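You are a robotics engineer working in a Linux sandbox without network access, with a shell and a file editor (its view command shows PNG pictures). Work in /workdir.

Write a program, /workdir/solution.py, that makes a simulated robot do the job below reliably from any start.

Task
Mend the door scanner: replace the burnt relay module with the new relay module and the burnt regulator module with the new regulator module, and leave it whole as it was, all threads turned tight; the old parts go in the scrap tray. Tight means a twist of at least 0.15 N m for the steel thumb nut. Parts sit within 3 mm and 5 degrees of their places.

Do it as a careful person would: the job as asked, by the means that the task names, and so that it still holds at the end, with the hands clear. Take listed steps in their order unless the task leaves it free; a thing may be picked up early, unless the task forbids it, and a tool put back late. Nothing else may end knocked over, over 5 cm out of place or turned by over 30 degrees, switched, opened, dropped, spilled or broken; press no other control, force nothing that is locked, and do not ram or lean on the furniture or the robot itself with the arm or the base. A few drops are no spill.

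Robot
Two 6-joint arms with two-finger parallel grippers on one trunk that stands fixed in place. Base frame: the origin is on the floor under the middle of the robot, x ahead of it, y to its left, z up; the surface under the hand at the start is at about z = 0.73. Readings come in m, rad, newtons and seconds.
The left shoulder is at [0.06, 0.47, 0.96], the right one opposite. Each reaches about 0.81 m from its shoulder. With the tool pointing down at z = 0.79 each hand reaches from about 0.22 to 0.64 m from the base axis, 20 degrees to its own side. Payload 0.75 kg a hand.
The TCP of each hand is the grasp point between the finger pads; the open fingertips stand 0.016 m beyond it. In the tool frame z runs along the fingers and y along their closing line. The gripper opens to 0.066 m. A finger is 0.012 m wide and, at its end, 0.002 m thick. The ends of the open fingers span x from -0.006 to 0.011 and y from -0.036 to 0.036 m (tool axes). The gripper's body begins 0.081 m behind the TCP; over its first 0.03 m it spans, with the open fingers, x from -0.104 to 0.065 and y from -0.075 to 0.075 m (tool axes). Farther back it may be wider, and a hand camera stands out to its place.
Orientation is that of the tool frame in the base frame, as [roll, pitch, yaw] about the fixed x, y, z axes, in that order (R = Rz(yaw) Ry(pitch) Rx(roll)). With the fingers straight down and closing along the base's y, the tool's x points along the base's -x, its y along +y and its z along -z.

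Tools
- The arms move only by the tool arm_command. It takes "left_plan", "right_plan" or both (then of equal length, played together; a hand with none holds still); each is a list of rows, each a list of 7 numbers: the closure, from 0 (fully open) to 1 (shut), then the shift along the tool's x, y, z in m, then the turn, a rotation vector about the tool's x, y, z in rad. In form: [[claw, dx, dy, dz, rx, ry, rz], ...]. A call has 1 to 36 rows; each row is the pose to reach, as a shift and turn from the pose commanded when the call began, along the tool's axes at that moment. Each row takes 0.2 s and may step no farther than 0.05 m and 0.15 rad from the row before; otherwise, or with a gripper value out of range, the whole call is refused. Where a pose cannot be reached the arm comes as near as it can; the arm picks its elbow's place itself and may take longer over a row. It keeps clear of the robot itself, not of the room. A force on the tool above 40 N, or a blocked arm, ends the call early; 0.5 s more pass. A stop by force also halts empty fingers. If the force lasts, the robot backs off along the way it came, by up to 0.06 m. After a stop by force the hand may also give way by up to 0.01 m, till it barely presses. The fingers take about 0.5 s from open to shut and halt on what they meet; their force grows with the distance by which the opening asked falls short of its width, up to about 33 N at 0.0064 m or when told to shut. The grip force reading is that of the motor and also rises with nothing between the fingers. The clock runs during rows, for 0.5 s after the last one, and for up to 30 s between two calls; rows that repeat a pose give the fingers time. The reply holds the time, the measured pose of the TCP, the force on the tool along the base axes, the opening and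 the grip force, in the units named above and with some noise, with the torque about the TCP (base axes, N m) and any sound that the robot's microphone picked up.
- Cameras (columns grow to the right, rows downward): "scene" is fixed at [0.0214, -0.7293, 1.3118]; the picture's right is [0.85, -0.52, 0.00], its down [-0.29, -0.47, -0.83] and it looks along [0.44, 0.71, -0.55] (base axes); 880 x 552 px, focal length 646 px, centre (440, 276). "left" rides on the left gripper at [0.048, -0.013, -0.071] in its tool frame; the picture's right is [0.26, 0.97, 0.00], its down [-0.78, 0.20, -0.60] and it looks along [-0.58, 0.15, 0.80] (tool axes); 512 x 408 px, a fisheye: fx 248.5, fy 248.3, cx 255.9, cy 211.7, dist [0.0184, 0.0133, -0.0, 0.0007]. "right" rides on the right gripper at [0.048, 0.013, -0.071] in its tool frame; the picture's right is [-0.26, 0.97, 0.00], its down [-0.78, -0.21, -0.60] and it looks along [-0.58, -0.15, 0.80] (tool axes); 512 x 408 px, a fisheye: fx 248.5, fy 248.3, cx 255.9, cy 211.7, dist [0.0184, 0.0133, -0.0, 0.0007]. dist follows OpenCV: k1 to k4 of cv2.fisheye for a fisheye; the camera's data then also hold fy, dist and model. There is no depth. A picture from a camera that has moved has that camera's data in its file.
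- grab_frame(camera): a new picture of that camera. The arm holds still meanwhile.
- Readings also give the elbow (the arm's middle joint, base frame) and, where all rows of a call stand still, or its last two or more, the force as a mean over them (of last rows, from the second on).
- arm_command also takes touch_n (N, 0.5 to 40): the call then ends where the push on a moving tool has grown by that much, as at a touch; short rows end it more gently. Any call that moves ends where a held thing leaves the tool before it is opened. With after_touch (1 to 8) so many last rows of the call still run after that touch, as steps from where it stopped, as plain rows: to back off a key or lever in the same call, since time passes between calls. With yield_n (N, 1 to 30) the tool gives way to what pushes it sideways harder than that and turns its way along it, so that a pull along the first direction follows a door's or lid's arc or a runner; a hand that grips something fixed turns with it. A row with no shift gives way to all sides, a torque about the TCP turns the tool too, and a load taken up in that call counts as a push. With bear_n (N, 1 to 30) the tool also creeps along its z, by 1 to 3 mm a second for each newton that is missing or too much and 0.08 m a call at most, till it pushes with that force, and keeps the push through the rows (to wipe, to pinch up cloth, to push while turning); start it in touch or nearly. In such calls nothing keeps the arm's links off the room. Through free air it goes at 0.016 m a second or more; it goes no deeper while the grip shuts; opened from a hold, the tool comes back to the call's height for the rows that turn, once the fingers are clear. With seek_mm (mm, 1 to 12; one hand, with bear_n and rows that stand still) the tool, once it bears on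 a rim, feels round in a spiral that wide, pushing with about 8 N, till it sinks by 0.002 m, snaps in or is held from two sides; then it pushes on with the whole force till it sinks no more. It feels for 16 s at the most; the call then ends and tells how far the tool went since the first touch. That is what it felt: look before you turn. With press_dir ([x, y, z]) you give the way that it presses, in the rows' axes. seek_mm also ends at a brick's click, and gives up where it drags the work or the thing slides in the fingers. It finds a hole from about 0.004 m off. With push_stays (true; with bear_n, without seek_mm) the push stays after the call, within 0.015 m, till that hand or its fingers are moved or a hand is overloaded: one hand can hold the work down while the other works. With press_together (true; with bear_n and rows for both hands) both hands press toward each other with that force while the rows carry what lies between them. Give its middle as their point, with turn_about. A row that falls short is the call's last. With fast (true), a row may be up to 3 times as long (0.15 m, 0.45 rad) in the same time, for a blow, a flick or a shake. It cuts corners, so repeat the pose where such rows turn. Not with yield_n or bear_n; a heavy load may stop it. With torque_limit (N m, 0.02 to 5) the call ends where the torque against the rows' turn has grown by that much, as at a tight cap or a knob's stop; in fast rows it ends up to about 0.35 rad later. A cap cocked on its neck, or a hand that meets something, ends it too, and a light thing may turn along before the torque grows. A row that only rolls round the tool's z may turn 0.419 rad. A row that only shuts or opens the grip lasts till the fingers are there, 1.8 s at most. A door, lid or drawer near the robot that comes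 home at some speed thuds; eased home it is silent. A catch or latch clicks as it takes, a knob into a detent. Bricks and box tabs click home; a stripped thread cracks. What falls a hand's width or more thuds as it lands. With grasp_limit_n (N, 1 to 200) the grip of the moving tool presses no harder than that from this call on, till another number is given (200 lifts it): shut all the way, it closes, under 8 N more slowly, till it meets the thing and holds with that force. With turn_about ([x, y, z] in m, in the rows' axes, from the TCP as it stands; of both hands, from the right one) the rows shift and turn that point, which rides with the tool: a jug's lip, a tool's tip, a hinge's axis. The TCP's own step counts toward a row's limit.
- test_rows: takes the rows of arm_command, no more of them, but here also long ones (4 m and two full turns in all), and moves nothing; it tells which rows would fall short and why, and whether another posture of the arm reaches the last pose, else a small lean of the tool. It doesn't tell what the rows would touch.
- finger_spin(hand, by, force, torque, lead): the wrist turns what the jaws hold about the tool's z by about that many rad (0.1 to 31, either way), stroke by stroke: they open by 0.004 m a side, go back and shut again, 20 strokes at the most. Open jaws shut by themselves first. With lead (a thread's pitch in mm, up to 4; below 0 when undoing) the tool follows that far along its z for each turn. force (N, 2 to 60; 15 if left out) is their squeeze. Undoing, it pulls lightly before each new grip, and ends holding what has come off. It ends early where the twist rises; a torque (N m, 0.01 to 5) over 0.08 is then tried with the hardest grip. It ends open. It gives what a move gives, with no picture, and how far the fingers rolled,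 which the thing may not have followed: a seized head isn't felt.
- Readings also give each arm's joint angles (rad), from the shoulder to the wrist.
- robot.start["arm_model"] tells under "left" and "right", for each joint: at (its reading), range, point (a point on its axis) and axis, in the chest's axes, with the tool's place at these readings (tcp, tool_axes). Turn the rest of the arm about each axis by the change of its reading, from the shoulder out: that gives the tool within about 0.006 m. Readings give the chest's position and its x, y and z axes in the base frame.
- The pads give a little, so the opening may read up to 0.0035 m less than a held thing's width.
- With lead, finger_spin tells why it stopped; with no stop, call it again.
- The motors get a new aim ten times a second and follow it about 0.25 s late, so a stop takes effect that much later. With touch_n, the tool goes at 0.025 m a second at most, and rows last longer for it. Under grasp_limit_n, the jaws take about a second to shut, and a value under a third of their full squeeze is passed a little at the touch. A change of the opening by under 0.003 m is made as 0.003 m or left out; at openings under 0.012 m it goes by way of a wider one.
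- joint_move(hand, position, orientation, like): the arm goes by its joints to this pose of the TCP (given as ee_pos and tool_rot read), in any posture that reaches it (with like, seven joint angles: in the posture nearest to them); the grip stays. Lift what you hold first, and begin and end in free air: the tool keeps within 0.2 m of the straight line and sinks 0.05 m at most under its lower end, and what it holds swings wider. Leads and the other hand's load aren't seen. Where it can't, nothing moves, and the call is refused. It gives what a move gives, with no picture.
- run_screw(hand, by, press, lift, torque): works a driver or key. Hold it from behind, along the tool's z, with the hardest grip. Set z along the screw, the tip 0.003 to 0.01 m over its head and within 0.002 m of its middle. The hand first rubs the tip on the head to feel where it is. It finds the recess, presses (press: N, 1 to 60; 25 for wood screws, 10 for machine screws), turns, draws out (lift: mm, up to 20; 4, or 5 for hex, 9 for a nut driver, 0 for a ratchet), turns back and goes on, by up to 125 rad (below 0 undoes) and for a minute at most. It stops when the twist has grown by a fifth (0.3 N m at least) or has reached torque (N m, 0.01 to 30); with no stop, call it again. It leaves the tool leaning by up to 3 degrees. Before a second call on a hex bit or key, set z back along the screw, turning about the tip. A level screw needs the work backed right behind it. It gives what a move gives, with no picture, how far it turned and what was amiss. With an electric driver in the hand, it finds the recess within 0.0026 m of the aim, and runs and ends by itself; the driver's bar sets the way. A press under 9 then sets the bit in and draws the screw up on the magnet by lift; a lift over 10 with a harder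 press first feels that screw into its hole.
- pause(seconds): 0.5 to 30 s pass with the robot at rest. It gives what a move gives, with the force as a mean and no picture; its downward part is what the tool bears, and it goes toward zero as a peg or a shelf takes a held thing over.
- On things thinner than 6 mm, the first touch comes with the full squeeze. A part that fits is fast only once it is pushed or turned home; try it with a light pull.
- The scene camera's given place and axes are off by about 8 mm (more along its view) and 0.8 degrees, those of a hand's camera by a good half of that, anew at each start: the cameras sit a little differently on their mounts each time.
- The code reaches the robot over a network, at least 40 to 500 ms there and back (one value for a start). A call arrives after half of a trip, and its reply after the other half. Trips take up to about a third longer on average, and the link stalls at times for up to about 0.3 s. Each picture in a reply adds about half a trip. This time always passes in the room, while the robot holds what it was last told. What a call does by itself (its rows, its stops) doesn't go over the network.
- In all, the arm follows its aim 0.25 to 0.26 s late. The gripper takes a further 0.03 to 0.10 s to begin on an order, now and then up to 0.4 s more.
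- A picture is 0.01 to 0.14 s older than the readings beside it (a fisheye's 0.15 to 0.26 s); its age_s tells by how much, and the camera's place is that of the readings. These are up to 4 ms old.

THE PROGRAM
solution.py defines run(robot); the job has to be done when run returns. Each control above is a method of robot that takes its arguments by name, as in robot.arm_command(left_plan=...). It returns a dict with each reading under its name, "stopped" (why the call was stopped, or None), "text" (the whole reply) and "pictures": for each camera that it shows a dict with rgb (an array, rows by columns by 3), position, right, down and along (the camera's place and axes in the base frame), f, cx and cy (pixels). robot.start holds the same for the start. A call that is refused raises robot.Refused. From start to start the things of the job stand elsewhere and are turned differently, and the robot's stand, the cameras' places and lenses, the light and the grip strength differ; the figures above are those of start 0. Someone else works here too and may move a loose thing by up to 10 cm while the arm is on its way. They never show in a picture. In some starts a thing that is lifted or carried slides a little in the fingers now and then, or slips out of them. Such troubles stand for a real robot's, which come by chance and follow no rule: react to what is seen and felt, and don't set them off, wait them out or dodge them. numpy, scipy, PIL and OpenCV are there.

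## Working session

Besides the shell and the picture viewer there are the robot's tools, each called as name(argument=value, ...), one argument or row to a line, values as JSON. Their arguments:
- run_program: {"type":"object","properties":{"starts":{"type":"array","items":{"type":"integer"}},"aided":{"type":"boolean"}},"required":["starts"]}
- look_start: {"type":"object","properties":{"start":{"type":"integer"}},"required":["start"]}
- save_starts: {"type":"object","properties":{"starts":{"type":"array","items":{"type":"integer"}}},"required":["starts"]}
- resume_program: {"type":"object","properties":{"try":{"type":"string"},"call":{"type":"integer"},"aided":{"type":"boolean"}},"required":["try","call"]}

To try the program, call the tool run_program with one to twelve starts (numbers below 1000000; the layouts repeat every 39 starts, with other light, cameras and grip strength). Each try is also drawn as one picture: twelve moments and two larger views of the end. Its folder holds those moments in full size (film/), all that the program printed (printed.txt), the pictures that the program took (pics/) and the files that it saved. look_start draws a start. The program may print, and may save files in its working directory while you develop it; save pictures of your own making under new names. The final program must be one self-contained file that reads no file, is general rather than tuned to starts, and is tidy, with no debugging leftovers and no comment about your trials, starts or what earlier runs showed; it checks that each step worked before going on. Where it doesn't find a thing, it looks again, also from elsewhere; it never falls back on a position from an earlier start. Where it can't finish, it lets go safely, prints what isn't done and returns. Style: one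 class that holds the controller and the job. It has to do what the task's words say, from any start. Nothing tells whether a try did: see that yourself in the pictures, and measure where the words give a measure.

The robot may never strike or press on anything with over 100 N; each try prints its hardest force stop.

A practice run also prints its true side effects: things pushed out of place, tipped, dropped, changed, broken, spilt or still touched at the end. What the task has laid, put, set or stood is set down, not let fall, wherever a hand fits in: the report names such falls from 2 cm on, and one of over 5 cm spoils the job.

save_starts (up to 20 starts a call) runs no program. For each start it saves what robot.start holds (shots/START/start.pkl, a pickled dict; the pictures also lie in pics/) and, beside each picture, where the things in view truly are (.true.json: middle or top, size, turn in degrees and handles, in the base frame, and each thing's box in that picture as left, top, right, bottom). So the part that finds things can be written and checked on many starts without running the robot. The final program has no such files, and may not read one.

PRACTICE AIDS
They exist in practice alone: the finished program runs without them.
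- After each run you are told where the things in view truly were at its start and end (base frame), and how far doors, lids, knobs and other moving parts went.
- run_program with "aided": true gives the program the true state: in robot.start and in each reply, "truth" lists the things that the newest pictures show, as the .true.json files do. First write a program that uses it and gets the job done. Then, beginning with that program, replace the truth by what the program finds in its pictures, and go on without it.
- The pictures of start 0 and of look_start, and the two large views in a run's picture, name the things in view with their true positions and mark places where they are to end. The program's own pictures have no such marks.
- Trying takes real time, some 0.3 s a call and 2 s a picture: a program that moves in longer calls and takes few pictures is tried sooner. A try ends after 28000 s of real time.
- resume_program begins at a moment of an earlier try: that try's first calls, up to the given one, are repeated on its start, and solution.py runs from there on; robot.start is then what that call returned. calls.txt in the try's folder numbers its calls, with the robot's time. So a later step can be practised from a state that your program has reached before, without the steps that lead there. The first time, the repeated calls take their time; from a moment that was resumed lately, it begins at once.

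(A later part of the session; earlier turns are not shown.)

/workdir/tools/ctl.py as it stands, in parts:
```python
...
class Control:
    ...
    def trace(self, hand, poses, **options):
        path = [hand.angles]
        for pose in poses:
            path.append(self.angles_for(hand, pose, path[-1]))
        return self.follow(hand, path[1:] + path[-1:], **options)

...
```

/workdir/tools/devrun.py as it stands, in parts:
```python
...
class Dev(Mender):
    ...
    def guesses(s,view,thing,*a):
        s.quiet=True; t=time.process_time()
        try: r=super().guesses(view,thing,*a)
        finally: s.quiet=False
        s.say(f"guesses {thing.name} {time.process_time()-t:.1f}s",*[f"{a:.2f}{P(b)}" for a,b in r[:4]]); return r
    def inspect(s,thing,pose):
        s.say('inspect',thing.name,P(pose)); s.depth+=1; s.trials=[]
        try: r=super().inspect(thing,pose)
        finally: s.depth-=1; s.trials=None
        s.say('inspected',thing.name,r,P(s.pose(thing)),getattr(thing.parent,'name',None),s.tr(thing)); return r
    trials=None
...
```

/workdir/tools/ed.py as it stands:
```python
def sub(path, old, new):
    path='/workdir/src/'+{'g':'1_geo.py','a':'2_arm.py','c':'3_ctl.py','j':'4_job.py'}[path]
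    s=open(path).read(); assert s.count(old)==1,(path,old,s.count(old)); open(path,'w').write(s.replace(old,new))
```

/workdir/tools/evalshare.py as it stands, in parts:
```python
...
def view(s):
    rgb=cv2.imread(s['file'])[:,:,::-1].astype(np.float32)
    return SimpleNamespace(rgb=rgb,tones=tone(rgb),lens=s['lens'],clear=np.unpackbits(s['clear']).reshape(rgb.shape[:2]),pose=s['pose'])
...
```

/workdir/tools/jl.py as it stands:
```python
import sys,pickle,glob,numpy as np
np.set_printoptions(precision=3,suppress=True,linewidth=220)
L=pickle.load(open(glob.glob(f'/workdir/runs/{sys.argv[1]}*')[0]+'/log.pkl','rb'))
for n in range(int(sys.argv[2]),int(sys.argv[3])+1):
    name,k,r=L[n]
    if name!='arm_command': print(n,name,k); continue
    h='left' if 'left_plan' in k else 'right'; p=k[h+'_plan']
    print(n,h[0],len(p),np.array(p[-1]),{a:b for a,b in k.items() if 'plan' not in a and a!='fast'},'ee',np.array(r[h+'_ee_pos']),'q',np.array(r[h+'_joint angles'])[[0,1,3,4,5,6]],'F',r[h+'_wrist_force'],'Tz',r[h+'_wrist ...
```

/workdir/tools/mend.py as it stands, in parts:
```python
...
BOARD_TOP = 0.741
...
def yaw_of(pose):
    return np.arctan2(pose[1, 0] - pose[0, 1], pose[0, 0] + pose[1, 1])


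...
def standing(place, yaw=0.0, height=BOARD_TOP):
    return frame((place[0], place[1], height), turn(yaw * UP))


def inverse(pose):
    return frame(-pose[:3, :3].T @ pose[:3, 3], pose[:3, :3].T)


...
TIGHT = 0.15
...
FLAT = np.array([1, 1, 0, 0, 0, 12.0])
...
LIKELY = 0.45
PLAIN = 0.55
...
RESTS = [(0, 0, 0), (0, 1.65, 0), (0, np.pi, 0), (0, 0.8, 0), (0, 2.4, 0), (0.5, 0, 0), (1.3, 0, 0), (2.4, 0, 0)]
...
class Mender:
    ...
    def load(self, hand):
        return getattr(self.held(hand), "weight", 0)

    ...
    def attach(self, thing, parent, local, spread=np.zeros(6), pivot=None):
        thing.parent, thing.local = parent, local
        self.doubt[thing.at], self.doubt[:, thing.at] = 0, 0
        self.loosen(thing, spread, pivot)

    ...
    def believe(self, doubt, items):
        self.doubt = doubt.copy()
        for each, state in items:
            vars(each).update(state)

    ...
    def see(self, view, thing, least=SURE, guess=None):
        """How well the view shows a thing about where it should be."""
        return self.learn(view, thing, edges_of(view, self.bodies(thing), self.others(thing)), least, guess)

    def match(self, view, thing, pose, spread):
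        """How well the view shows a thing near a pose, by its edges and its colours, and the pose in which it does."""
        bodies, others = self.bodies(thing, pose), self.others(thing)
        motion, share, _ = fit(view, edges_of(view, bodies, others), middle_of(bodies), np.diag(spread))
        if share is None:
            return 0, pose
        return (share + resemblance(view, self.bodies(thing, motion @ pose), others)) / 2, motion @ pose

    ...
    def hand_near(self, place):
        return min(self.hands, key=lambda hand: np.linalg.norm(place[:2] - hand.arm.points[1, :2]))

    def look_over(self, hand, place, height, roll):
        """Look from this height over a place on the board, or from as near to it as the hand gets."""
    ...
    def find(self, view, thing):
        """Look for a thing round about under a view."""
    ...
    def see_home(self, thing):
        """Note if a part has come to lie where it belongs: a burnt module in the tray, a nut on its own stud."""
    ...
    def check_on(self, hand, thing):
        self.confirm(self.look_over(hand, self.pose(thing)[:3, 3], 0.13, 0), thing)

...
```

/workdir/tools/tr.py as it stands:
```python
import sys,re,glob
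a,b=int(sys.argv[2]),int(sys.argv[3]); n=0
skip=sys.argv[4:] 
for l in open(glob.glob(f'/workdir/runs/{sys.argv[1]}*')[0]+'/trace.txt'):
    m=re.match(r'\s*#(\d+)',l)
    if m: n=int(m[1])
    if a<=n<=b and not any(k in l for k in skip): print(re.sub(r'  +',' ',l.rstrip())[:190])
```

View /workdir/runs/048_start79/film.png

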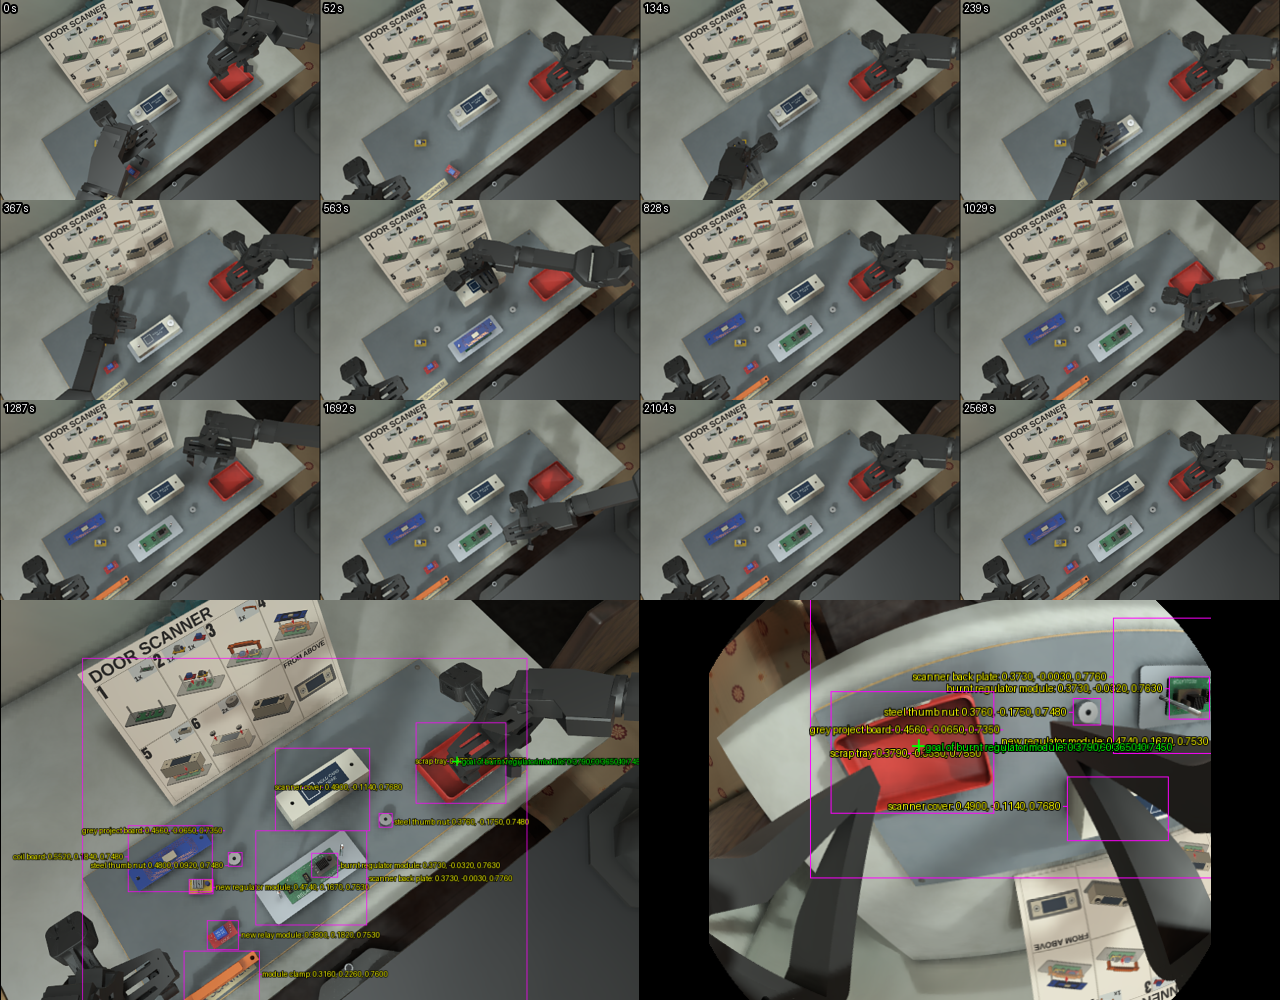

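```bash
cd /workdir && ./py tools/tr.py 048_start79 0 40 trial| cut -c1-200; grep -h "scrap tray" runs/048_start*/trace.txt | grep "see\|guesses" | awk '{if ($2=="see") printf "%s ", $7; else printf "\nG %s %s | ", substr($6,1,4), substr($7,1,4)}'
```

```text
#0 ===== STEP 0 survey [] t=0
#4 look_over left [380. 160.] 0.17 0
#6 guesses scanner 1.1s 0.77(471.7,-49.7,-12.7|0.1,t3) 0.18(629.7,-166.7,3.9|44.7,t2) 0.17(638.7,-92.3,0.4|48.6,t1)
#6 see l scanner: ok 0.82 d[ 6.8 -11.9 -13.4][ 2.9 0.5 -0.1] (474.5,-57.4,0.0|0.7,t0) err[5.5 7.6 0.5] dyaw 0.7 tilt 0
#6 guesses scrap tray 0.5s 0.17(209.8,-43.0,6.3|-1.0,t1) 0.12(673.7,64.5,-10.2|0.1,t2) 0.06(681.9,-85.4,-5.8|0.9,t1)
#6 look_over right [ 380. -160.] 0.17 0
#9 guesses scrap tray 0.5s 0.82(369.2,-347.8,5.3|90.7,t4) 0.82(398.5,-376.2,-1.4|1.3,t3) 0.10(691.6,-92.1,-5.7|3.1,t1)
#9 see r scrap tray: ok 0.7 d[1.1 2.7 1.8][-1.1 -2.3 0.8] (364.6,-346.8,0.0|92.2,t0) err[-14.4 18.2 0. ] dyaw 92.2 tilt 0
#9 look_over right [475. -57. 741.] 0.15 0
#11 guesses scanner 1.6s 0.81(468.9,-64.5,-2.5|1.7,t2) 0.16(653.2,71.1,-2.3|-41.8,t1) 0.08(524.3,-57.2,-8.1|2.3,t2)
#11 see r scanner: ok 0.88 d[-5.7 -7. -2.5][-1.4 -0.6 1. ] (471.7,-59.5,0.0|1.2,t0) err[2.7 5.5 0.5] dyaw 1.2 tilt 0
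#11 look_over right [472. -60. 741.] 0.13 1.5
#13 see r scanner: ok 0.86 d[-0.5 -0.4 0.1][-0.1 0. -0. ] (471.7,-59.9,0.0|1.0,t0) err[2.7 5.1 0.5] dyaw 1.0 tilt 0
#13 look_over right [472. -60. 741.] 0.13 -1.5
#16 see r scanner: ok 0.86 d[-0.4 0. -0.3][-0. 0. -0.] (471.5,-59.9,0.0|1.2,t0) err[2.5 5.1 0.5] dyaw 1.2 tilt 0
#16 look_over left [472. -60. 741.] 0.15 0
#21 guesses scanner 1.4s 0.78(470.7,-60.8,4.2|1.4,t0) 0.22(686.8,-115.3,1.0|41.6,t1) 0.19(663.9,-225.1,9.6|50.9,t1)
#21 see l scanner: ok 0.85 d[-0.7 -1.1 4.1][-0.1 -0.1 0.1] (472.2,-60.9,0.0|1.1,t0) err[3.2 4.1 0.5] dyaw 1.1 tilt 0
#21 look_over left [472. -61. 741.] 0.13 1.5
#23 see l scanner: ok 0.82 d[-0.9 0.4 0.1][0. 0.1 0.2] (471.7,-61.1,0.0|1.2,t0) err[2.7 3.9 0.5] dyaw 1.2 tilt 0
#23 look_over left [472. -61. 741.] 0.13 -1.5
#26 see l scanner: ok 0.91 d[ 0.2 0.6 -0.3][0.2 0.1 0. ] (471.9,-61.2,0.0|1.1,t0) err[2.9 3.8 0.5] dyaw 1.1 tilt 0
#26 look_over right [ 363. -341. 741.] 0.13 0
#30 see r scrap tray: ok 0.35 d[1.9 0.8 2.4][ 0. -0.1 0.2] (363.8,-340.6,0.0|91.6,t0) err[-15.2 24.4 0. ] dyaw 91.6 tilt 0
#30 ===== STEP 1 bring_scanner [] t=54
#30 look_over left [380. 160.] 0.17 0
#33 guesses new relay 5.7s 0.59(325.2,128.3,2.0|-68.5,t15) 0.57(324.4,130.2,1.7|111.4,t1) 0.39(474.4,168.6,-2.5|-32.8,t11) 0.38(317.7,148.2,19.6|114.4,t96)
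#33 inspect new relay (325.2,128.3,2.0|-68.5,t15)
#33 look_over left [324. 130. 755.] 0.076 -0.926
#35 look_over left [324. 130. 755.] 0.076 1.474
#37 guesses new relay 5.4s 0.85(323.2,129.2,1.5|111.4,t0) 0.70(323.9,127.5,3.2|-68.8,t14) 0.62(319.5,128.0,0.9|112.2,t14) 0.52(319.7,125.8,4.6|-66.3,t18)
#37 guesses new relay 5.0s 0.70(322.8,126.6,1.6|-68.5,t15) 0.69(321.9,128.4,1.1|111.5,t0) 0.69(323.1,126.4,1.4|-68.5,t17) 0.51(327.6,130.9,2.2|115.7,t18)
#37 inspected new relay True (323.2,129.1,1.4|111.3,t0) None err[-1.8 -0.9 1.3] dyaw 1.3 tilt 0
#37 guesses new regulator 7.8s 0.87(473.0,171.3,0.9|-31.6,t3) 0.56(472.6,171.2,1.7|147.5,t3) 0.46(469.4,171.8,24.6|15.3,t178) 0.43(469.2,171.4,24.7|-85.9,t179)
#37 inspect new regulator (473.0,171.3,0.9|-31.6,t3)
#37 look_over left [473. 171. 754.] 0.073 -1.66
#40 look_over left [473. 171. 754.] 0.073 0.74

G 0.39 0.20 | 
G 0.81 0.51 | 0.74 0.67 0.68 0.66 
G 0.03 -0.0 | 
G 0.82 0.43 | 0.72 0.62 0.63 0.64 
G 0.24 0.20 | 
G 0.81 0.50 | 0.75 0.7 0.69 0.7 
G 0.17 0.17 | 
G 0.73 0.48 | 0.52 0.58 0.63 0.66 
G 0.06 0.04 | 
G 0.82 0.31 | 0.69 0.74 0.8 0.79 
G 0.14 0.14 | 
G 0.84 0.09 | 0.8 0.67 0.65 0.67 
G 0.01 -0.0 | 
G 0.84 0.06 | 0.76 0.78 0.71 0.75 
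G 0.11 0.06 | 
G 0.80 0.07 | 0.71 0.7 0.7 0.67 
G 0.17 0.12 | 
G 0.82 0.82 | 0.7 0.35 0.36 
G 0.18 0.08 | 
G 0.33 0.10 | 
G 0.16 0.14 | 
G 0.80 0.65 | 0.8 0.8 0.8 0.77 
G 0.13 0.11 | 
G 0.85 0.06 | 0.74 0.74 0.75 0.72 
G 0.31 0.09 | 
G 0.71 0.36 | 0.59 0.68 0.71 0.68 
```

```bash
cd /workdir && ./py tools/tr.py 048_start72 835 975 settle | cut -c1-170; ./py tools/jl.py 048_start72 884 925 | cut -c1-260 | sed 's/ee \[[^]]*\]//; s/\[1\. [^]]*\]//'
```

```text
#837 grip r 36 () -> 36.0
#840 see r scanner: ok 0.71 d[-0.1 0.1 -0.3][-0.1 -0. -0. ] (375.8,1.1,0.0|-0.8,t0) err[ 0.8 -1.9 0.5] dyaw 1.2 tilt 0
#842 grip r 0 (14,) -> 21.7
#845 grip r 36 () -> 35.5
#848 see r scanner: ok 0.7 d[-0.1 -0.4 -0.3][-0.2 -0. 0.1] (375.7,0.9,0.0|-0.7,t0) err[ 1.7 -2.1 0.5] dyaw 1.3 tilt 0
#853 grip r 0 (14,) -> 21.8
#856 grip r 36 () -> 35.6
#859 see r scanner: ok 0.71 d[-0.2 -0.3 -0.4][-0.1 -0. -0.1] (375.5,0.8,0.0|-0.8,t0) err[ 1.5 -2.2 0.5] dyaw 1.2 tilt 0
#861 grip r 0 (14,) -> 21.8
#864 grip r 36 () -> 35.7
#867 see r scanner: ok 0.68 d[-0.6 -0.2 -0.4][-0.2 -0. -0.3] (374.9,0.8,0.0|-1.1,t0) err[ 0.9 -2.2 0.5] dyaw 0.9 tilt 0
#869 grip r 0 (14,) -> 22.0
#872 grip r 36 () -> 36.0
#875 see r scanner: ok 0.66 d[-0.3 -0.4 -0.2][-0.1 -0. -0.1] (374.7,0.6,0.0|-1.2,t0) err[ 0.7 -2.4 0.5] dyaw 0.8 tilt 0
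#877 grip r 0 (14,) -> 22.1
#879 tighten right right nut
#880 grip r 36 () -> 36.1
#883 see r scanner: ok 0.66 d[ 0.2 -0.2 -0.3][-0.1 0. 0.1] (374.9,0.6,0.0|-1.1,t0) err[ 0.9 -2.4 0.5] dyaw 0.9 tilt 0
#885 grip r 0 (200,) -> 21.8
 #887 STOPPED stopped in row 12 (right hand): the torque grew by the amount asked; the commanded pose is now the measured one
#888 grip r 36 () -> 35.7
#890 see r scanner: ok 0.83 d[-0.6 0.2 -0. ][-0.1 -0. -0.5] (374.3,0.8,0.0|-1.6,t0) err[ 1.3 -2.2 0.5] dyaw 1.4 tilt 0
#899 grip r 0 (200,) -> 21.8
Trouble: the right nut doesn't get tight
#924 free_hands
#925 grip r 39 () -> 39.0
#933 see r scanner: ok 0.72 d[-2.5 0.1 -0.2][-0.1 -0.1 -1.9] (372.0,1.0,0.0|-3.4,t0) err[ 2. -3. 0.5] dyaw 1.6 tilt 0
#939 tighten right right nut
#941 see r scanner: ok 0.68 d[-0.7 0.3 -0.2][-0.1 0. -0. ] (371.4,1.4,0.0|-3.5,t0) err[ 1.4 -2.6 0.5] dyaw 1.5 tilt 0
#944 grip r 0 (200,) -> 21.6
 #945 STOPPED stopped in row 2 (right hand): the torque grew by the amount asked; the commanded pose is now the measured one
#946 grip r 36 () -> 35.6
#948 see r scanner: ok 0.82 d[-0.5 0.5 0.2][-0. 0. -0.7] (371.0,1.9,0.0|-4.1,t0) err[ 1. -2.1 0.5] dyaw 0.9 tilt 0
#954 grip r 0 (200,) -> 21.2
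#962 grip r 40 () -> 40.2
#963 ===== STEP 18 return_scanner [] t=1560
#967 plan scanner 1 goals 0.1s right w58 o66 grasp[ 0. 0.4 38. ] at(371.0,2.3,38.0|85.9,t175) goal(420.5,-15.8,0.0|1.2,t0) hand(420.5,-15.4,38.0|91.2,t175)
#967 pick scanner
#970 see r scanner: ok 0.81 d[-3.9 1.3 -0.1][ 0.1 0.1 -3.1] (367.8,3.1,0.0|-7.1,t0) err[ 1.8 -2.9 0.5] dyaw 0.9 tilt 0
#972 see r scanner: ok 0.76 d[-0.6 0.5 -0.1][-0.1 0. -0.2] (367.3,3.6,0.0|-7.2,t0) err[ 1.3 -2.4 0.5] dyaw 0.8 tilt 0
884 r 2 [ 0.455 -0.    -0.001  0.011 -0.004 -0.015  0.004] {}  q [ 0.93   0.696  1.332 -0.023  1.105 -2.793] F [-4.0, -4.5, -0.2] Tz -0.04 w 0.0361 
885 r 2 [ 1.  0.  0. -0.  0.  0.  0.] {'grasp_limit_n': 200}  q [ 0.93   0.696  1.33  -0.023  1.105 -2.793] F [-3.9, -4.7, -0.6] Tz -0.04 w 0.0218 
886 r 25  {'torque_limit': 0.12}  q [ 0.927  0.723  1.285 -0.023  1.129  0.178] F [-0.1, -1.8, 3.2] Tz 0.02 w 0.0218 
887 r 24 [ 1.     0.006  0.    -0.011 -0.021 -0.001  2.619] {'torque_limit': 0.12}  q [ 0.923  0.709  1.309 -0.023  1.115  1.527] F [2.3, 2.4, 5.4] Tz -0.13 w 0.0218 stopped in row 12 (right hand)
888 r 2 [ 0.455  0.    -0.    -0.     0.     0.     0.   ] {'grasp_limit_n': 200}  q [ 0.923  0.709  1.312 -0.023  1.108  1.508] F [0.3, 1.7, 0.9] Tz -0.01 w 0.0357 
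889 r 11 [ 0.455  0.004  0.009 -0.02  -0.011 -0.041 -2.526] {}  q [ 0.932  0.707  1.278 -0.026  1.133 -1.011] F [4.9, 7.8, -2.1] Tz -0.06 w 0.0357 
890 grab_frame {'camera': 'right'}
891 r 3 [ 0.455  0.002  0.006  0.018 -0.028  0.018  0.007] {}  q [ 0.932  0.707  1.281 -0.024  1.131 -1.005] F [0.2, 0.7, 2.3] Tz -0.03 w 0.0357 
892 r 2 [ 0.455  0.001  0.002  0.003 -0.009  0.002  0.005] {}  q [ 0.932  0.712  1.285 -0.024  1.129 -0.997] F [1.0, 0.3, 1.3] Tz -0.01 w 0.0357 
893 r 2 [ 0.455  0.     0.001  0.002 -0.004  0.002  0.003] {}  q [ 0.932  0.712  1.295 -0.024  1.126 -0.997] F [0.8, 0.3, 2.7] Tz 0.03 w 0.0357 
894 r 2 [ 0.455 -0.     0.001  0.001 -0.001 -0.001  0.002] {}  q [ 0.932  0.714  1.297 -0.024  1.124 -0.99 ] F [-0.9, -0.4, 1.0] Tz 0.05 w 0.0357 
895 r 2 [ 0.455 -0.002 -0.002 -0.002  0.009 -0.005 -0.004] {}  q [ 0.932  0.714  1.297 -0.021  1.127 -0.998] F [-2.6, -5.2, 1.4] Tz 0.04 w 0.0357 
896 r 2 [ 0.455 -0.    -0.     0.    -0.001 -0.002  0.002] {}  q [ 0.932  0.716  1.292 -0.021  1.127 -0.998] F [-3.7, -4.5, 0.6] Tz -0.03 w 0.0357 
897 r 2 [ 0.455 -0.     0.     0.    -0.    -0.001  0.002] {}  q [ 0.932  0.717  1.29  -0.021  1.127 -0.998] F [-4.7, -6.4, 1.0] Tz 0.02 w 0.0357 
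898 r 2 [ 0.455  0.001  0.001 -0.005  0.003 -0.002  0.002] {}  q [ 0.932  0.717  1.29  -0.016  1.129 -0.995] F [2.7, 1.5, -1.0] Tz 0.03 w 0.0357 
899 r 2 [ 1. -0. -0. -0.  0.  0.  0.] {'grasp_limit_n': 200}  q [ 0.934  0.717  1.292 -0.014  1.129 -0.993] F [2.3, 2.7, 1.6] Tz 0.01 w 0.0218 
900 r 3 [ 1.     0.    -0.    -0.004  0.012  0.     0.007] {}  q [ 0.935  0.714  1.299 -0.019  1.122 -0.99 ] F [5.4, 6.6, 0.8] Tz 0.06 w 0.0218 
901 r 2 [ 1.     0.    -0.    -0.     0.    -0.     0.025] {}  q [ 0.941  0.714  1.299 -0.026  1.124 -0.962] F [0.4, 1.2, -4.8] Tz 0.11 w 0.0218 
902 r 2 [ 1.     0.    -0.    -0.    -0.    -0.     0.025] {}  q [ 0.941  0.712  1.299 -0.026  1.124 -0.955] F [3.1, 4.1, -2.5] Tz 0.18 w 0.0218 
903 r 2 [ 1.     0.    -0.    -0.    -0.    -0.     0.025] {}  q [ 0.941  0.712  1.3   -0.026  1.124 -0.929] F [4.0, 5.4, -2.3] Tz 0.2 w 0.0218 
904 r 2 [ 1.     0.    -0.    -0.    -0.    -0.     0.025] {}  q [ 0.941  0.712  1.3   -0.026  1.122 -0.906] F [3.7, 5.2, -3.0] Tz 0.26 w 0.0218 
905 r 2 [ 1.     0.    -0.    -0.    -0.    -0.     0.025] {}  q [ 0.941  0.712  1.3   -0.026  1.121 -0.881] F [4.1, 5.2, -3.8] Tz 0.21 w 0.0218 
906 r 2 [ 1.     0.    -0.    -0.    -0.    -0.     0.025] {}  q [ 0.941  0.712  1.3   -0.026  1.121 -0.859] F [2.7, 3.7, -3.7] Tz 0.22 w 0.0218 
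907 r 2 [ 1.     0.    -0.    -0.    -0.    -0.     0.025] {}  q [ 0.941  0.712  1.302 -0.026  1.121 -0.833] F [2.6, 4.5, -4.0] Tz 0.19 w 0.0218 
908 r 2 [ 1.     0.    -0.    -0.     0.    -0.     0.025] {}  q [ 0.942  0.71   1.302 -0.026  1.122 -0.806] F [-1.0, -0.1, -4.2] Tz 0.25 w 0.0218 
909 r 2 [ 1.     0.    -0.    -0.    -0.    -0.     0.025] {}  q [ 0.942  0.71   1.302 -0.024  1.124 -0.78 ] F [-1.5, -0.7, -6.3] Tz 0.19 w 0.0218 
910 r 2 [ 1.     0.    -0.    -0.     0.    -0.     0.025] {}  q [ 0.942  0.71   1.302 -0.023  1.124 -0.754] F [-0.2, 1.8, -5.2] Tz 0.19 w 0.0218 
911 r 2 [ 1.     0.    -0.    -0.    -0.    -0.     0.025] {}  q [ 0.942  0.71   1.302 -0.023  1.124 -0.73 ] F [1.1, 2.5, -4.0] Tz 0.21 w 0.0218 
912 r 2 [ 1.     0.    -0.    -0.    -0.    -0.     0.025] {}  q [ 0.942  0.71   1.302 -0.023  1.124 -0.703] F [0.3, 2.2, -3.5] Tz 0.15 w 0.0218 
913 r 2 [ 1.     0.    -0.    -0.    -0.    -0.     0.025] {}  q [ 0.942  0.71   1.302 -0.023  1.124 -0.675] F [-2.5, -1.6, -4.5] Tz 0.16 w 0.0217 
914 r 2 [ 1.     0.    -0.    -0.     0.    -0.     0.025] {}  q [ 0.942  0.71   1.302 -0.023  1.124 -0.651] F [-0.4, -0.3, -4.0] Tz 0.15 w 0.0216 
915 r 2 [ 1.     0.    -0.    -0.    -0.    -0.     0.025] {}  q [ 0.942  0.71   1.302 -0.023  1.124 -0.62 ] F [-0.3, -0.2, -2.4] Tz 0.12 w 0.0215 
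916 r 2 [ 1.     0.    -0.    -0.    -0.     0.     0.025] {}  q [ 0.942  0.71   1.302 -0.023  1.124 -0.592] F [-0.9, 0.2, -2.2] Tz 0.11 w 0.0215 
917 r 2 [ 1.     0.    -0.    -0.     0.    -0.     0.025] {}  q [ 0.942  0.71   1.302 -0.023  1.124 -0.571] F [0.4, -0.4, -4.2] Tz 0.06 w 0.0213 
918 r 2 [ 1.     0.    -0.    -0.    -0.    -0.     0.025] {}  q [ 0.941  0.71   1.302 -0.021  1.124 -0.539] F [-1.1, -0.8, -4.8] Tz 0.05 w 0.0212 
919 r 2 [ 1.     0.    -0.    -0.     0.     0.     0.025] {}  q [ 0.941  0.71   1.3   -0.021  1.124 -0.52 ] F [-1.1, -1.8, -3.9] Tz 0.14 w 0.0211 
920 r 2 [ 1.     0.    -0.    -0.    -0.     0.     0.025] {}  q [ 0.941  0.71   1.3   -0.021  1.124 -0.501] F [0.3, 2.7, -2.2] Tz 0.14 w 0.0211 
921 r 2 [ 1.     0.    -0.    -0.     0.    -0.     0.025] {}  q [ 0.941  0.71   1.302 -0.021  1.124 -0.485] F [0.0, 1.1, -3.8] Tz 0.16 w 0.0211 
922 r 2 [ 1.     0.    -0.    -0.    -0.     0.     0.025] {}  q [ 0.939  0.71   1.302 -0.021  1.124 -0.466] F [-0.4, 0.8, -3.4] Tz 0.25 w 0.0211 
923 r 2 [ 1.     0.    -0.    -0.    -0.     0.     0.025] {}  q [ 0.939  0.71   1.302 -0.019  1.124 -0.44 ] F [-3.2, -1.5, -3.4] Tz 0.28 w 0.0211 
924 r 2 [ 1.     0.    -0.    -0.    -0.     0.     0.025] {}  q [ 0.939  0.71   1.302 -0.019  1.124 -0.424] F [0.4, 2.4, -2.6] Tz 0.29 w 0.0211 
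925 r 2 [ 0.408 -0.     0.    -0.     0.     0.     0.   ] {'grasp_limit_n': 200}  q [ 0.935  0.71   1.302 -0.024  1.119 -0.384] F [3.2, 3.7, -1.3] Tz -0.03 w 0.039 
```

```bash
cd /workdir && cat tools/torq.py; ./py tools/torq.py 048_start7* 048_start8* 2>&1 | cut -c1-250 | head -40
```

```text
"""commanded vs measured joints and motor torques from the wrench reading"""
from rp import *
np.set_printoptions(precision=3,suppress=True,linewidth=220)
R=Run(sys.argv[1]); a,b=int(sys.argv[2]),int(sys.argv[3])
n0=max(n for n in R.snaps if n<=a); M,_=R.at(n0,Mender)
for n in range(n0,b+1):
    name,k,r=R.log[n]
    if name!='arm_command': continue
    h=M.hands['left_plan' not in k]; row=k[h.name+'_plan'][-1]
    cmd=h.command@inverse(TIPS)@frame(row[1:4],turn(row[4:]))@TIPS
    M.sounds=''; M.read(r); h.command=h.reading if r['stopped'] else cmd
    qc=solve(h.arm,cmd,h.angles); J=forward(h.arm,h.angles)[1]
    tau=J.T@np.r_[r[h.name+'_wrist_force'],r[h.name+'_wrist_torque']]
    print(n,h.name[0],'q',h.angles,'lead',qc-h.angles,'tau',np.round(tau,1))
Traceback (most recent call last):
  File "/workdir/tools/torq.py", line 4, in <module>
    R=Run(sys.argv[1]); a,b=int(sys.argv[2]),int(sys.argv[3])
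                            ~~~^^^^^^^^^^^^^
ValueError: invalid literal for int() with base 10: '048_start8*'
```

```bash
cd /workdir && cat tools/tq.py | head -30; cat > tools/twists.py <<'E'
import sys,pickle,glob,numpy as np
for pat in sys.argv[1:]:
  for d in sorted(glob.glob(f'/workdir/runs/{pat}*')):
    L=pickle.load(open(d+'/log.pkl','rb')); seq=[]; prev=None
    for n in sorted(L):
        name,k,r=L[n]
        h='left' if 'left_plan' in k else 'right'
        if name=='arm_command' and abs(k[h+'_plan'][-1][6]-0.025)<1e-6 and len(k)==1:
            if not seq: n0=n; q0=L[n-1][2][h+'_joint angles'][6]
            seq.append((r[h+'_wrist_torque'][2],r[h+'_joint angles'][6]-q0,r[h+'_width'],r[h+'_grip_force'])); hh=h
        elif seq:
            s=np.array(seq); lag=0.025*np.arange(1,len(s)+1)-np.abs(s[:,1])
            print(d[-11:],n0,hh[0],f"G{s[0,3]:.0f} dw{(s[-1,2]-s[0,2])*1e3:.1f} lag{lag[-3:].mean()*1e3:.0f}",' '.join(f"{x*100:.0f}" for x in s[:,0])); seq=[]
E
./py tools/twists.py 048 046
```

```text
import sys,glob,pickle,re,numpy as np
out=[]
for pat in sys.argv[1:]:
  for d in sorted(glob.glob(f'/workdir/runs/{pat}*')):
    try: L=pickle.load(open(d+'/log.pkl','rb'))
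    except Exception: continue
    short=[(n,v[:70]) for n in L for k,v in L[n][2].items() if 'out of reach' in k]
    res=[]
    stops=[n for n in sorted(L) if 'torque_limit' in L[n][1] and L[n][2].get('stopped')]
    for n in stops:
        h='left' if 'left_plan' in L[n][1] else 'right'
        m=n+1; closed=0; tz=[]
        while m in L:
            name,k,r=L[m]
            if name=='arm_command' and h+'_plan' in k:
                c=k[h+'_plan'][-1][0]
                if c>0.99 and m>n+2: closed=1; tz.append(r[h+'_wrist_torque'][2])
                elif closed: break
            m+=1
        res.append(f"{h[0]} stop {L[n][2][h+'_wrist_torque'][2]:.2f} n{len(tz)} max {max(tz,default=0):.2f}")
    print(d.split('/')[-1],res,short[:3],len(short))
048_start71 693 l G33 dw0.0 lag34 16 25 31 33 29
048_start71 791 r G33 dw0.0 lag36 0 7 9 13 17 21 19 27 22 29 28 33
048_start72 784 l G32 dw-0.7 lag46 12 21 15 21 15 13 11 13 10 3 3 5 9 13 19 20 20 31 31 26 37
048_start72 901 r G33 dw-0.7 lag28 11 18 20 26 21 22 19 25 19 19 21 15 16 15 12 11 6 5 14 14 16 25 28 29
048_start72 956 r G34 dw0.1 lag30 22 18 29 32 26 37
048_start73 740 l G33 dw0.0 lag47 8 15 20 22 28 34 32
048_start73 838 r G33 dw0.0 lag27 22 24 25 26 28 32 34
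048_start74 728 l G33 dw0.2 lag41 18 18 23 23 24 28 25 39
048_start74 837 r G33 dw-0.4 lag25 12 7 5 6 8 10 11 15 23 23 20 25 23 26 29
048_start75 811 l G33 dw0.0 lag41 13 16 21 22 25 29 26 26 28
048_start75 938 r G33 dw0.0 lag29 20 25 25 25 25 29 27 30
048_start76 737 l G33 dw0.0 lag45 16 22 32 30 27 36
048_start76 838 r G33 dw-0.3 lag34 5 0 -2 7 9 16 20 18 21 20 23 29 23 33
048_start77 729 l G33 dw-0.5 lag44 11 21 22 24 20 18 15 13 10 8 6 7 1 2 6 11 17 21 27 30 31 33
048_start77 847 r G33 dw-0.8 lag32 19 20 20 21 20 23 16 13 17 9 8 7 9 2 1 -2 17 13 15 31 30 34
048_start78 797 l G33 dw-0.7 lag46 10 21 23 30 24 14 19 20 10 12 11 11 1 5 5 11 16 16 23 29 26 32 33
048_start78 907 r G33 dw0.2 lag23 18 22 23 33 27 26 23 28
048_start80 805 l G33 dw0.0 lag30 23 22 24 24 23 23 24 18
048_start80 960 r G33 dw0.0 lag28 14 22 25 27 32 30 26 35
048_start81 710 l G32 dw-0.1 lag44 -2 6 11 13 13 24 24 25 33 32 30
048_start81 814 r G33 dw0.1 lag28 22 30 30 34
048_start82 729 l G33 dw0.1 lag48 6 19 21 27 26 28 29 30
048_start82 842 r G33 dw-0.3 lag32 -3 6 -2 3 13 19 19 22 28 28 30 31
046_start59 841 l G33 dw-0.7 lag41 11 14 7 13 11 0 10 12 19 20 22 23 25 28 28 27
046_start59 962 r G33 dw0.0 lag27 16 29 32 29 32
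046_start61 746 l G33 dw0.0 lag30 19 15 18 23 22 25 26 30 35
046_start61 868 r G33 dw-0.3 lag38 6 7 5 8 7 18 19 24 26 27 32 30
046_start62 766 l G33 dw0.0 lag45 7 15 22 19 22 29 26 26 27
046_start62 874 r G33 dw0.2 lag24 20 25 30 32 39
046_start63 742 l G34 dw-0.3 lag42 7 13 9 9 3 5 10 10 15 15 19 30 28 33
046_start63 846 r G33 dw0.0 lag24 16 19 19 20 20 27 23 24 22 21 24
046_start64 810 l G33 dw-0.4 lag46 11 10 9 3 3 5 11 16 22 27 25 29 33 32
046_start64 922 r G33 dw0.4 lag26 16 25 24 22 28 31 31 29
046_start65 708 l G33 dw-0.5 lag40 5 3 0 5 12 17 16 14 18 24 17 27 25 32 34
046_start65 816 r G33 dw0.0 lag27 8 15 22 18 27 27 26 29 25
046_start66 743 l G33 dw0.0 lag39 14 20 28 31 31 26 16 32
046_start66 851 r G33 dw0.0 lag22 21 20 22 25 28 29 30 29
046_start67 679 l G34 dw0.0 lag48 13 14 22 26 26 30 29 32
046_start67 779 r G33 dw-0.6 lag26 8 6 4 2 3 8 9 13 18 14 18 21 24 30 21 30 27
046_start68 796 l G33 dw0.0 lag42 8 17 14 25 25 26 29 31 34
046_start68 908 r G33 dw-0.7 lag27 17 16 15 8 12 5 5 5 -2 8 16 18 14 26 24 26 24 29 27
046_start69 739 l G33 dw0.3 lag39 14 27 26 28 27 36
046_start69 834 r G33 dw0.0 lag23 18 21 23 28 25 28 31 26
046_start70 757 l G33 dw-0.7 lag52 7 17 14 10 9 8 6 5 0 9 6 14 21 24 29 36 33
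046_start70 883 r G33 dw0.2 lag34 21 35 33 32
```

```bash
cd /workdir && cat > tools/twists.py <<'E'
import sys,pickle,glob,re,numpy as np
for pat in sys.argv[1:]:
  for d in sorted(glob.glob(f'/workdir/runs/{pat}*')):
    L=pickle.load(open(d+'/log.pkl','rb')); seq=[]; prev=None
    sees=[(int(m[1]),float(m[2])) for l in open(d+'/trace.txt') if (m:=re.match(r'#(\d+)\s+see \w scanner: ok.*\|(-?[\d.]+),t',l))]
    for n in sorted(L):
        name,k,r=L[n]
        h='left' if 'left_plan' in k else 'right'
        if name=='arm_command' and abs(k[h+'_plan'][-1][6]-0.025)<1e-6 and len(k)==1:
            if not seq: n0=n; q0=L[n-1][2][h+'_joint angles'][6]
            seq.append((r[h+'_wrist_torque'][2],r[h+'_joint angles'][6]-q0,r[h+'_width'],r[h+'_wrist_force'][2])); hh=h
        elif seq:
            s=np.array(seq); a=[y for m,y in sees if m<n0][-1]; b=([y for m,y in sees if m>n]+[np.nan])[0]
            print(d[-11:],n0,hh[0],f"w{s[0,2]*1e3:.1f} dw{(s[-1,2]-s[0,2])*1e3:.1f} Fz{s[:,3].mean():.0f} turned {b-a:.1f} |",' '.join(f"{x*100:.0f}" for x in s[:,0])); seq=[]
E
./py tools/twists.py 048 046
```

```text
048_start71 693 l w21.1 dw0.0 Fz7 turned 0.0 | 16 25 31 33 29
048_start71 791 r w21.1 dw0.0 Fz7 turned 0.0 | 0 7 9 13 17 21 19 27 22 29 28 33
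048_start72 784 l w21.8 dw-0.7 Fz5 turned -0.3 | 12 21 15 21 15 13 11 13 10 3 3 5 9 13 19 20 20 31 31 26 37
048_start72 901 r w21.8 dw-0.7 Fz-4 turned -1.8 | 11 18 20 26 21 22 19 25 19 19 21 15 16 15 12 11 6 5 14 14 16 25 28 29
048_start72 956 r w21.1 dw0.1 Fz-6 turned -3.0 | 22 18 29 32 26 37
048_start73 740 l w21.1 dw0.0 Fz2 turned -0.1 | 8 15 20 22 28 34 32
048_start73 838 r w21.1 dw0.0 Fz7 turned 0.4 | 22 24 25 26 28 32 34
048_start74 728 l w21.0 dw0.2 Fz0 turned 0.0 | 18 18 23 23 24 28 25 39
048_start74 837 r w21.6 dw-0.4 Fz-4 turned -1.6 | 12 7 5 6 8 10 11 15 23 23 20 25 23 26 29
048_start75 811 l w21.5 dw0.0 Fz-3 turned -0.4 | 13 16 21 22 25 29 26 26 28
048_start75 938 r w21.1 dw0.0 Fz4 turned -0.1 | 20 25 25 25 25 29 27 30
048_start76 737 l w21.0 dw0.0 Fz-0 turned -0.1 | 16 22 32 30 27 36
048_start76 838 r w21.3 dw-0.3 Fz5 turned 0.3 | 5 0 -2 7 9 16 20 18 21 20 23 29 23 33
048_start77 729 l w21.7 dw-0.5 Fz5 turned -0.1 | 11 21 22 24 20 18 15 13 10 8 6 7 1 2 6 11 17 21 27 30 31 33
048_start77 847 r w21.7 dw-0.8 Fz4 turned -0.4 | 19 20 20 21 20 23 16 13 17 9 8 7 9 2 1 -2 17 13 15 31 30 34
048_start78 797 l w21.8 dw-0.7 Fz-0 turned -0.5 | 10 21 23 30 24 14 19 20 10 12 11 11 1 5 5 11 16 16 23 29 26 32 33
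048_start78 907 r w21.6 dw0.2 Fz1 turned -0.1 | 18 22 23 33 27 26 23 28
048_start80 805 l w21.8 dw0.0 Fz4 turned -0.2 | 23 22 24 24 23 23 24 18
048_start80 960 r w20.7 dw0.0 Fz5 turned 0.9 | 14 22 25 27 32 30 26 35
048_start81 710 l w21.2 dw-0.1 Fz6 turned -0.1 | -2 6 11 13 13 24 24 25 33 32 30
048_start81 814 r w21.4 dw0.1 Fz5 turned 0.4 | 22 30 30 34
048_start82 729 l w21.0 dw0.1 Fz4 turned -0.2 | 6 19 21 27 26 28 29 30
048_start82 842 r w21.3 dw-0.3 Fz6 turned 0.4 | -3 6 -2 3 13 19 19 22 28 28 30 31
046_start59 841 l w21.6 dw-0.7 Fz3 turned -0.1 | 11 14 7 13 11 0 10 12 19 20 22 23 25 28 28 27
046_start59 962 r w21.2 dw0.0 Fz-5 turned -2.2 | 16 29 32 29 32
046_start61 746 l w21.8 dw0.0 Fz6 turned -0.4 | 19 15 18 23 22 25 26 30 35
046_start61 868 r w21.4 dw-0.3 Fz3 turned 0.2 | 6 7 5 8 7 18 19 24 26 27 32 30
046_start62 766 l w21.1 dw0.0 Fz-1 turned -1.0 | 7 15 22 19 22 29 26 26 27
046_start62 874 r w21.6 dw0.2 Fz1 turned 0.0 | 20 25 30 32 39
046_start63 742 l w21.5 dw-0.3 Fz3 turned -0.1 | 7 13 9 9 3 5 10 10 15 15 19 30 28 33
046_start63 846 r w21.7 dw0.0 Fz5 turned 0.4 | 16 19 19 20 20 27 23 24 22 21 24
046_start64 810 l w21.6 dw-0.4 Fz4 turned 0.0 | 11 10 9 3 3 5 11 16 22 27 25 29 33 32
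046_start64 922 r w21.2 dw0.4 Fz3 turned 0.7 | 16 25 24 22 28 31 31 29
046_start65 708 l w21.5 dw-0.5 Fz5 turned -0.5 | 5 3 0 5 12 17 16 14 18 24 17 27 25 32 34
046_start65 816 r w21.0 dw0.0 Fz5 turned 0.4 | 8 15 22 18 27 27 26 29 25
046_start66 743 l w21.1 dw0.0 Fz-1 turned -0.7 | 14 20 28 31 31 26 16 32
046_start66 851 r w21.1 dw0.0 Fz6 turned -0.3 | 21 20 22 25 28 29 30 29
046_start67 679 l w21.0 dw0.0 Fz4 turned -0.6 | 13 14 22 26 26 30 29 32
046_start67 779 r w21.6 dw-0.6 Fz4 turned 0.2 | 8 6 4 2 3 8 9 13 18 14 18 21 24 30 21 30 27
046_start68 796 l w21.1 dw0.0 Fz5 turned -0.1 | 8 17 14 25 25 26 29 31 34
046_start68 908 r w21.8 dw-0.7 Fz6 turned 0.2 | 17 16 15 8 12 5 5 5 -2 8 16 18 14 26 24 26 24 29 27
046_start69 739 l w21.6 dw0.3 Fz-3 turned -0.7 | 14 27 26 28 27 36
046_start69 834 r w21.6 dw0.0 Fz-0 turned -1.5 | 18 21 23 28 25 28 31 26
046_start70 757 l w21.8 dw-0.7 Fz6 turned -0.3 | 7 17 14 10 9 8 6 5 0 9 6 14 21 24 29 36 33
046_start70 883 r w21.4 dw0.2 Fz4 turned 0.3 | 21 35 33 32
```

```bash
cd /workdir && cat > /tmp/e1.py <<'E'
from ed import sub
sub('j','''        """Look for a thing round about under a view."""
        score, pose = (self.guesses(view, thing, view.pose[:3, 3], 0.2, RESTS[:3]) or [(0, None)])[0]
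        if thing.mouth:
            return score > LIKELY and self.inspect(thing, pose)
        if score < PLAIN:
            return False
        if thing.lost:
            ray = pose[:3, 3] - view.pose[:3, 3]
            self.attach(thing, None, standing(pose[:3, 3] + ray * (BOARD_TOP - pose[2, 3]) / ray[2], yaw_of(pose)), 0.015 * FLAT)
        seen = self.see(view, thing, guess=pose @ inverse(self.pose(thing))) > 0
        thing.lost &= not seen
        return seen
''','''        """Look for a lost thing round about under a view, and then more closely where it seems to be."""
        score, pose = self.best_guess(view, thing)
        if score > LIKELY and thing.mouth:
            self.inspect(thing, pose)
        elif score > LIKELY:
            self.locate(self.look_over(self.hand_near(pose[:3, 3]), pose[:3, 3], 0.15, 0), thing)

    def best_guess(self, view, thing):
        return max(self.guesses(view, thing, view.pose[:3, 3], 0.2, RESTS[:3]), key=first_of, default=(0, None))

    def locate(self, view, thing):
        """Whether a view from over the scanner or the tray shows it plainly; if so, its pose is taken from there."""
        score, pose = self.best_guess(view, thing)
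        if score < PLAIN:
            return False
        if thing.lost:
            ray = pose[:3, 3] - view.pose[:3, 3]
            self.attach(thing, None, standing(pose[:3, 3] + ray * (BOARD_TOP - pose[2, 3]) / ray[2], yaw_of(pose)), 0.015 * FLAT)
        seen = self.see(view, thing, guess=pose @ inverse(self.pose(thing))) > 0
        thing.lost &= not seen
        return seen
''')
sub('j','''        if score < LIKELY:
            return False
        self.believe(*beliefs)
        thing.lost = False
        self.see_home(thing)
        return True
''','''        if score > LIKELY:
            self.believe(*beliefs)
            thing.lost = False
            self.see_home(thing)
''')
sub('j','''or self.find(view, self.scanner)''','''or self.locate(view, self.scanner)''')
sub('j','''        self.check_on(self.hand_near(self.pose(self.tray)[:3, 3]), self.tray)
        self.board''','''        self.board''')
sub('j','''lift=-3)
        twists = []
        for _ in range(24):''','''lift=-4)
        twists = []
        for _ in range(40):''')
sub('j','''> 1.5 * TIGHT''','''> 1.7 * TIGHT''')
E
./py /tmp/e1.py; sed -i "s/s.say('inspected',thing.name,r,/s.say('inspected',thing.name,not thing.lost,/" tools/devrun.py; for s in 72 75 77 80; do echo == $s; grep -B6 -A3 "Trouble" runs/048_start$s/trace.txt | cut -c1-170; done
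```

```text
== 72
#565 see r scanner: ok 0.84 d[ 0.3 -0.2  0.1][ 0.  -0.1  0.1] (375.2,0.8,0.0|0.4,t0) err[ 1.2 -3.2  0.5] dyaw 1.4 tilt 0
#565 pick coil board  
#568   see r coil board: ok 0.79 d[-0.8 -1.5  0.2][-0.1  0.   0. ] (488.2,-103.1,0.0|-0.2,t0) err[ 3.2 -1.1  0. ] dyaw 1.8 tilt 0
#570   see r coil board: NO 0.04 d[ 1.1  0.2 -0. ][ 0.  -0.   0.1] (488.2,-103.1,0.0|-0.2,t0) err[46.2 81.9  0. ] dyaw 1.8 tilt 0
#570   see r coil board: NO 0.04 d[ 1.1 -1.3  0. ][-0.   0.  -2.2] (488.2,-103.1,0.0|-0.2,t0) err[46.2 81.9  0. ] dyaw 1.8 tilt 0
#570   lose coil board 
Trouble: the coil board isn't where it was
#570 free_hands 
#571   grip r 34 () -> 33.8
#578 look_over right [ 488. -103.  748.] 0.17 0 
--
#885   grip r 0 (200,) -> 21.8
   #887 STOPPED stopped in row 12 (right hand): the torque grew by the amount asked; the commanded pose is now the measured one
#888   grip r 36 () -> 35.7
#890   see r scanner: ok 0.83 d[-0.6  0.2 -0. ][-0.1 -0.  -0.5] (374.3,0.8,0.0|-1.6,t0) err[ 1.3 -2.2  0.5] dyaw 1.4 tilt 0
#898   settle r 8 calls miss[-0.2 -1.2 -1.1][-0.3 -0.4  0. ]
#899   grip r 0 (200,) -> 21.8
Trouble: the right nut doesn't get tight
#924 free_hands 
#925   grip r 39 () -> 39.0
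#933 see r scanner: ok 0.72 d[-2.5  0.1 -0.2][-0.1 -0.1 -1.9] (372.0,1.0,0.0|-3.4,t0) err[ 2.  -3.   0.5] dyaw 1.6 tilt 0
== 75
#415 look_over left [378.  -0. 741.] 0.13 0 
#418 see l scanner: ok 0.74 d[-0.6 -0.9  0. ][-0.   0.  -0.3] (377.1,-1.1,0.0|-2.2,t0) err[-1.9 -0.1  0.5] dyaw 1.8 tilt 0
#418 pick new relay  
#420   see l new relay: NO 0.02 d[0. 0. 0.][0. 0. 0.] (267.4,-3.4,0.0|-0.6,t0) err[-46.6  10.6  -0.1] dyaw 23.4 tilt 0
#420   see l new relay: NO 0.05 d[-11.5   3.1   0. ][0.  0.  1.3] (267.4,-3.4,0.0|-0.6,t0) err[-46.6  10.6  -0.1] dyaw 23.4 tilt 0
#420   lose new relay 
Trouble: the new relay isn't where it was
#420 free_hands 
#421   grip l 36 () -> 35.7
#428 look_over right [267.  -3. 753.] 0.17 0 
== 77
#582 look_over right [371.  -4. 741.] 0.13 0 
#585 see r scanner: ok 0.86 d[-0.4  0.8  0.1][-0.  -0.   0.1] (370.2,-3.0,0.0|-1.7,t0) err[ 1.2 -2.   0.5] dyaw 0.3 tilt 0
#585 pick cover  
#587   see r cover: NO 0.05 d[-0.2 -0.1  0. ][ 0.  0. -0.] (491.2,-110.0,0.0|-0.6,t0) err[24.2 72.  -0. ] dyaw 1.4 tilt 0
#587   see r cover: NO 0.17 d[-19.1  -8.1  -0.1][-0.   0.  -0.5] (491.2,-110.0,0.0|-0.6,t0) err[24.2 72.  -0. ] dyaw 1.4 tilt 0
#587   lose cover 
Trouble: the cover isn't where it was
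#587 free_hands 
#588   grip r 66 () -> 65.8
#595 look_over right [ 491. -110.  768.] 0.17 0 
== 80
   #447 TEST right hand would fall short: row 10 (row 10: the arm would meet the robot's body; short by 0.047 m and 0.0 rad
#449   plan clamp 94 goals 0.5s right w12 o32 grasp[  4.2 -66.   11.8] at(265.1,-206.3,41.0|-168.1,t125) goal(475.5,-294.0,5.9|-45.0,t78) hand(437.6,-349.4,4.3|135.0,t134
#449   pick clamp  
#453     see r clamp: NO 0.13 d[-0.7 -0.3  0.2][-0.6 -0.1  0.1] (270.0,-139.4,45.1|-148.0,t173) err[-1.3 -3.7  6.8] dyaw -147.0 tilt 0
#453     see r clamp: NO 0.15 d[-2.2  3.8 -0.5][-1.   0.   0.3] (270.0,-139.4,45.1|-148.0,t173) err[-1.3 -3.7  6.8] dyaw -147.0 tilt 0
#453     lose clamp 
Trouble: the clamp isn't where it was
#453 free_hands 
#454   grip r 32 () -> 32.0
#462 look_over right [ 271. -142.  768.] 0.17 0 
--
#821 see r scanner: ok 0.83 d[ 0.1  0.6 -0.2][-0.   0.  -0.2] (372.4,0.6,0.0|-0.7,t0) err[-3.6  0.6  0.5] dyaw 1.3 tilt 0
#821 pick right nut  
#823   see r right nut: ok 0.86 d[ 0.2  0.4 -0. ][ 0. -0.  0.] (370.7,-170.5,-0.0|0.0,t0) err[-1.3 -0.5 -0. ] dyaw 128.0 tilt 0
#825   see r right nut: NO 0.06 d[-0.   0.1  0. ][ 0. -0. -0.] (370.7,-170.5,-0.0|0.0,t0) err[-88.3   6.5  -0. ] dyaw 144.0 tilt 0
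#825   see r right nut: NO 0.05 d[3.8 9.6 0.1][ 0. -0. -0.] (370.7,-170.5,-0.0|0.0,t0) err[-88.3   6.5  -0. ] dyaw 144.0 tilt 0
#825   lose right nut 
Trouble: the right nut isn't where it was
#825 free_hands 
#826   grip r 43 () -> 42.8
#830 look_over right [ 371. -171.  748.] 0.17 0 
```

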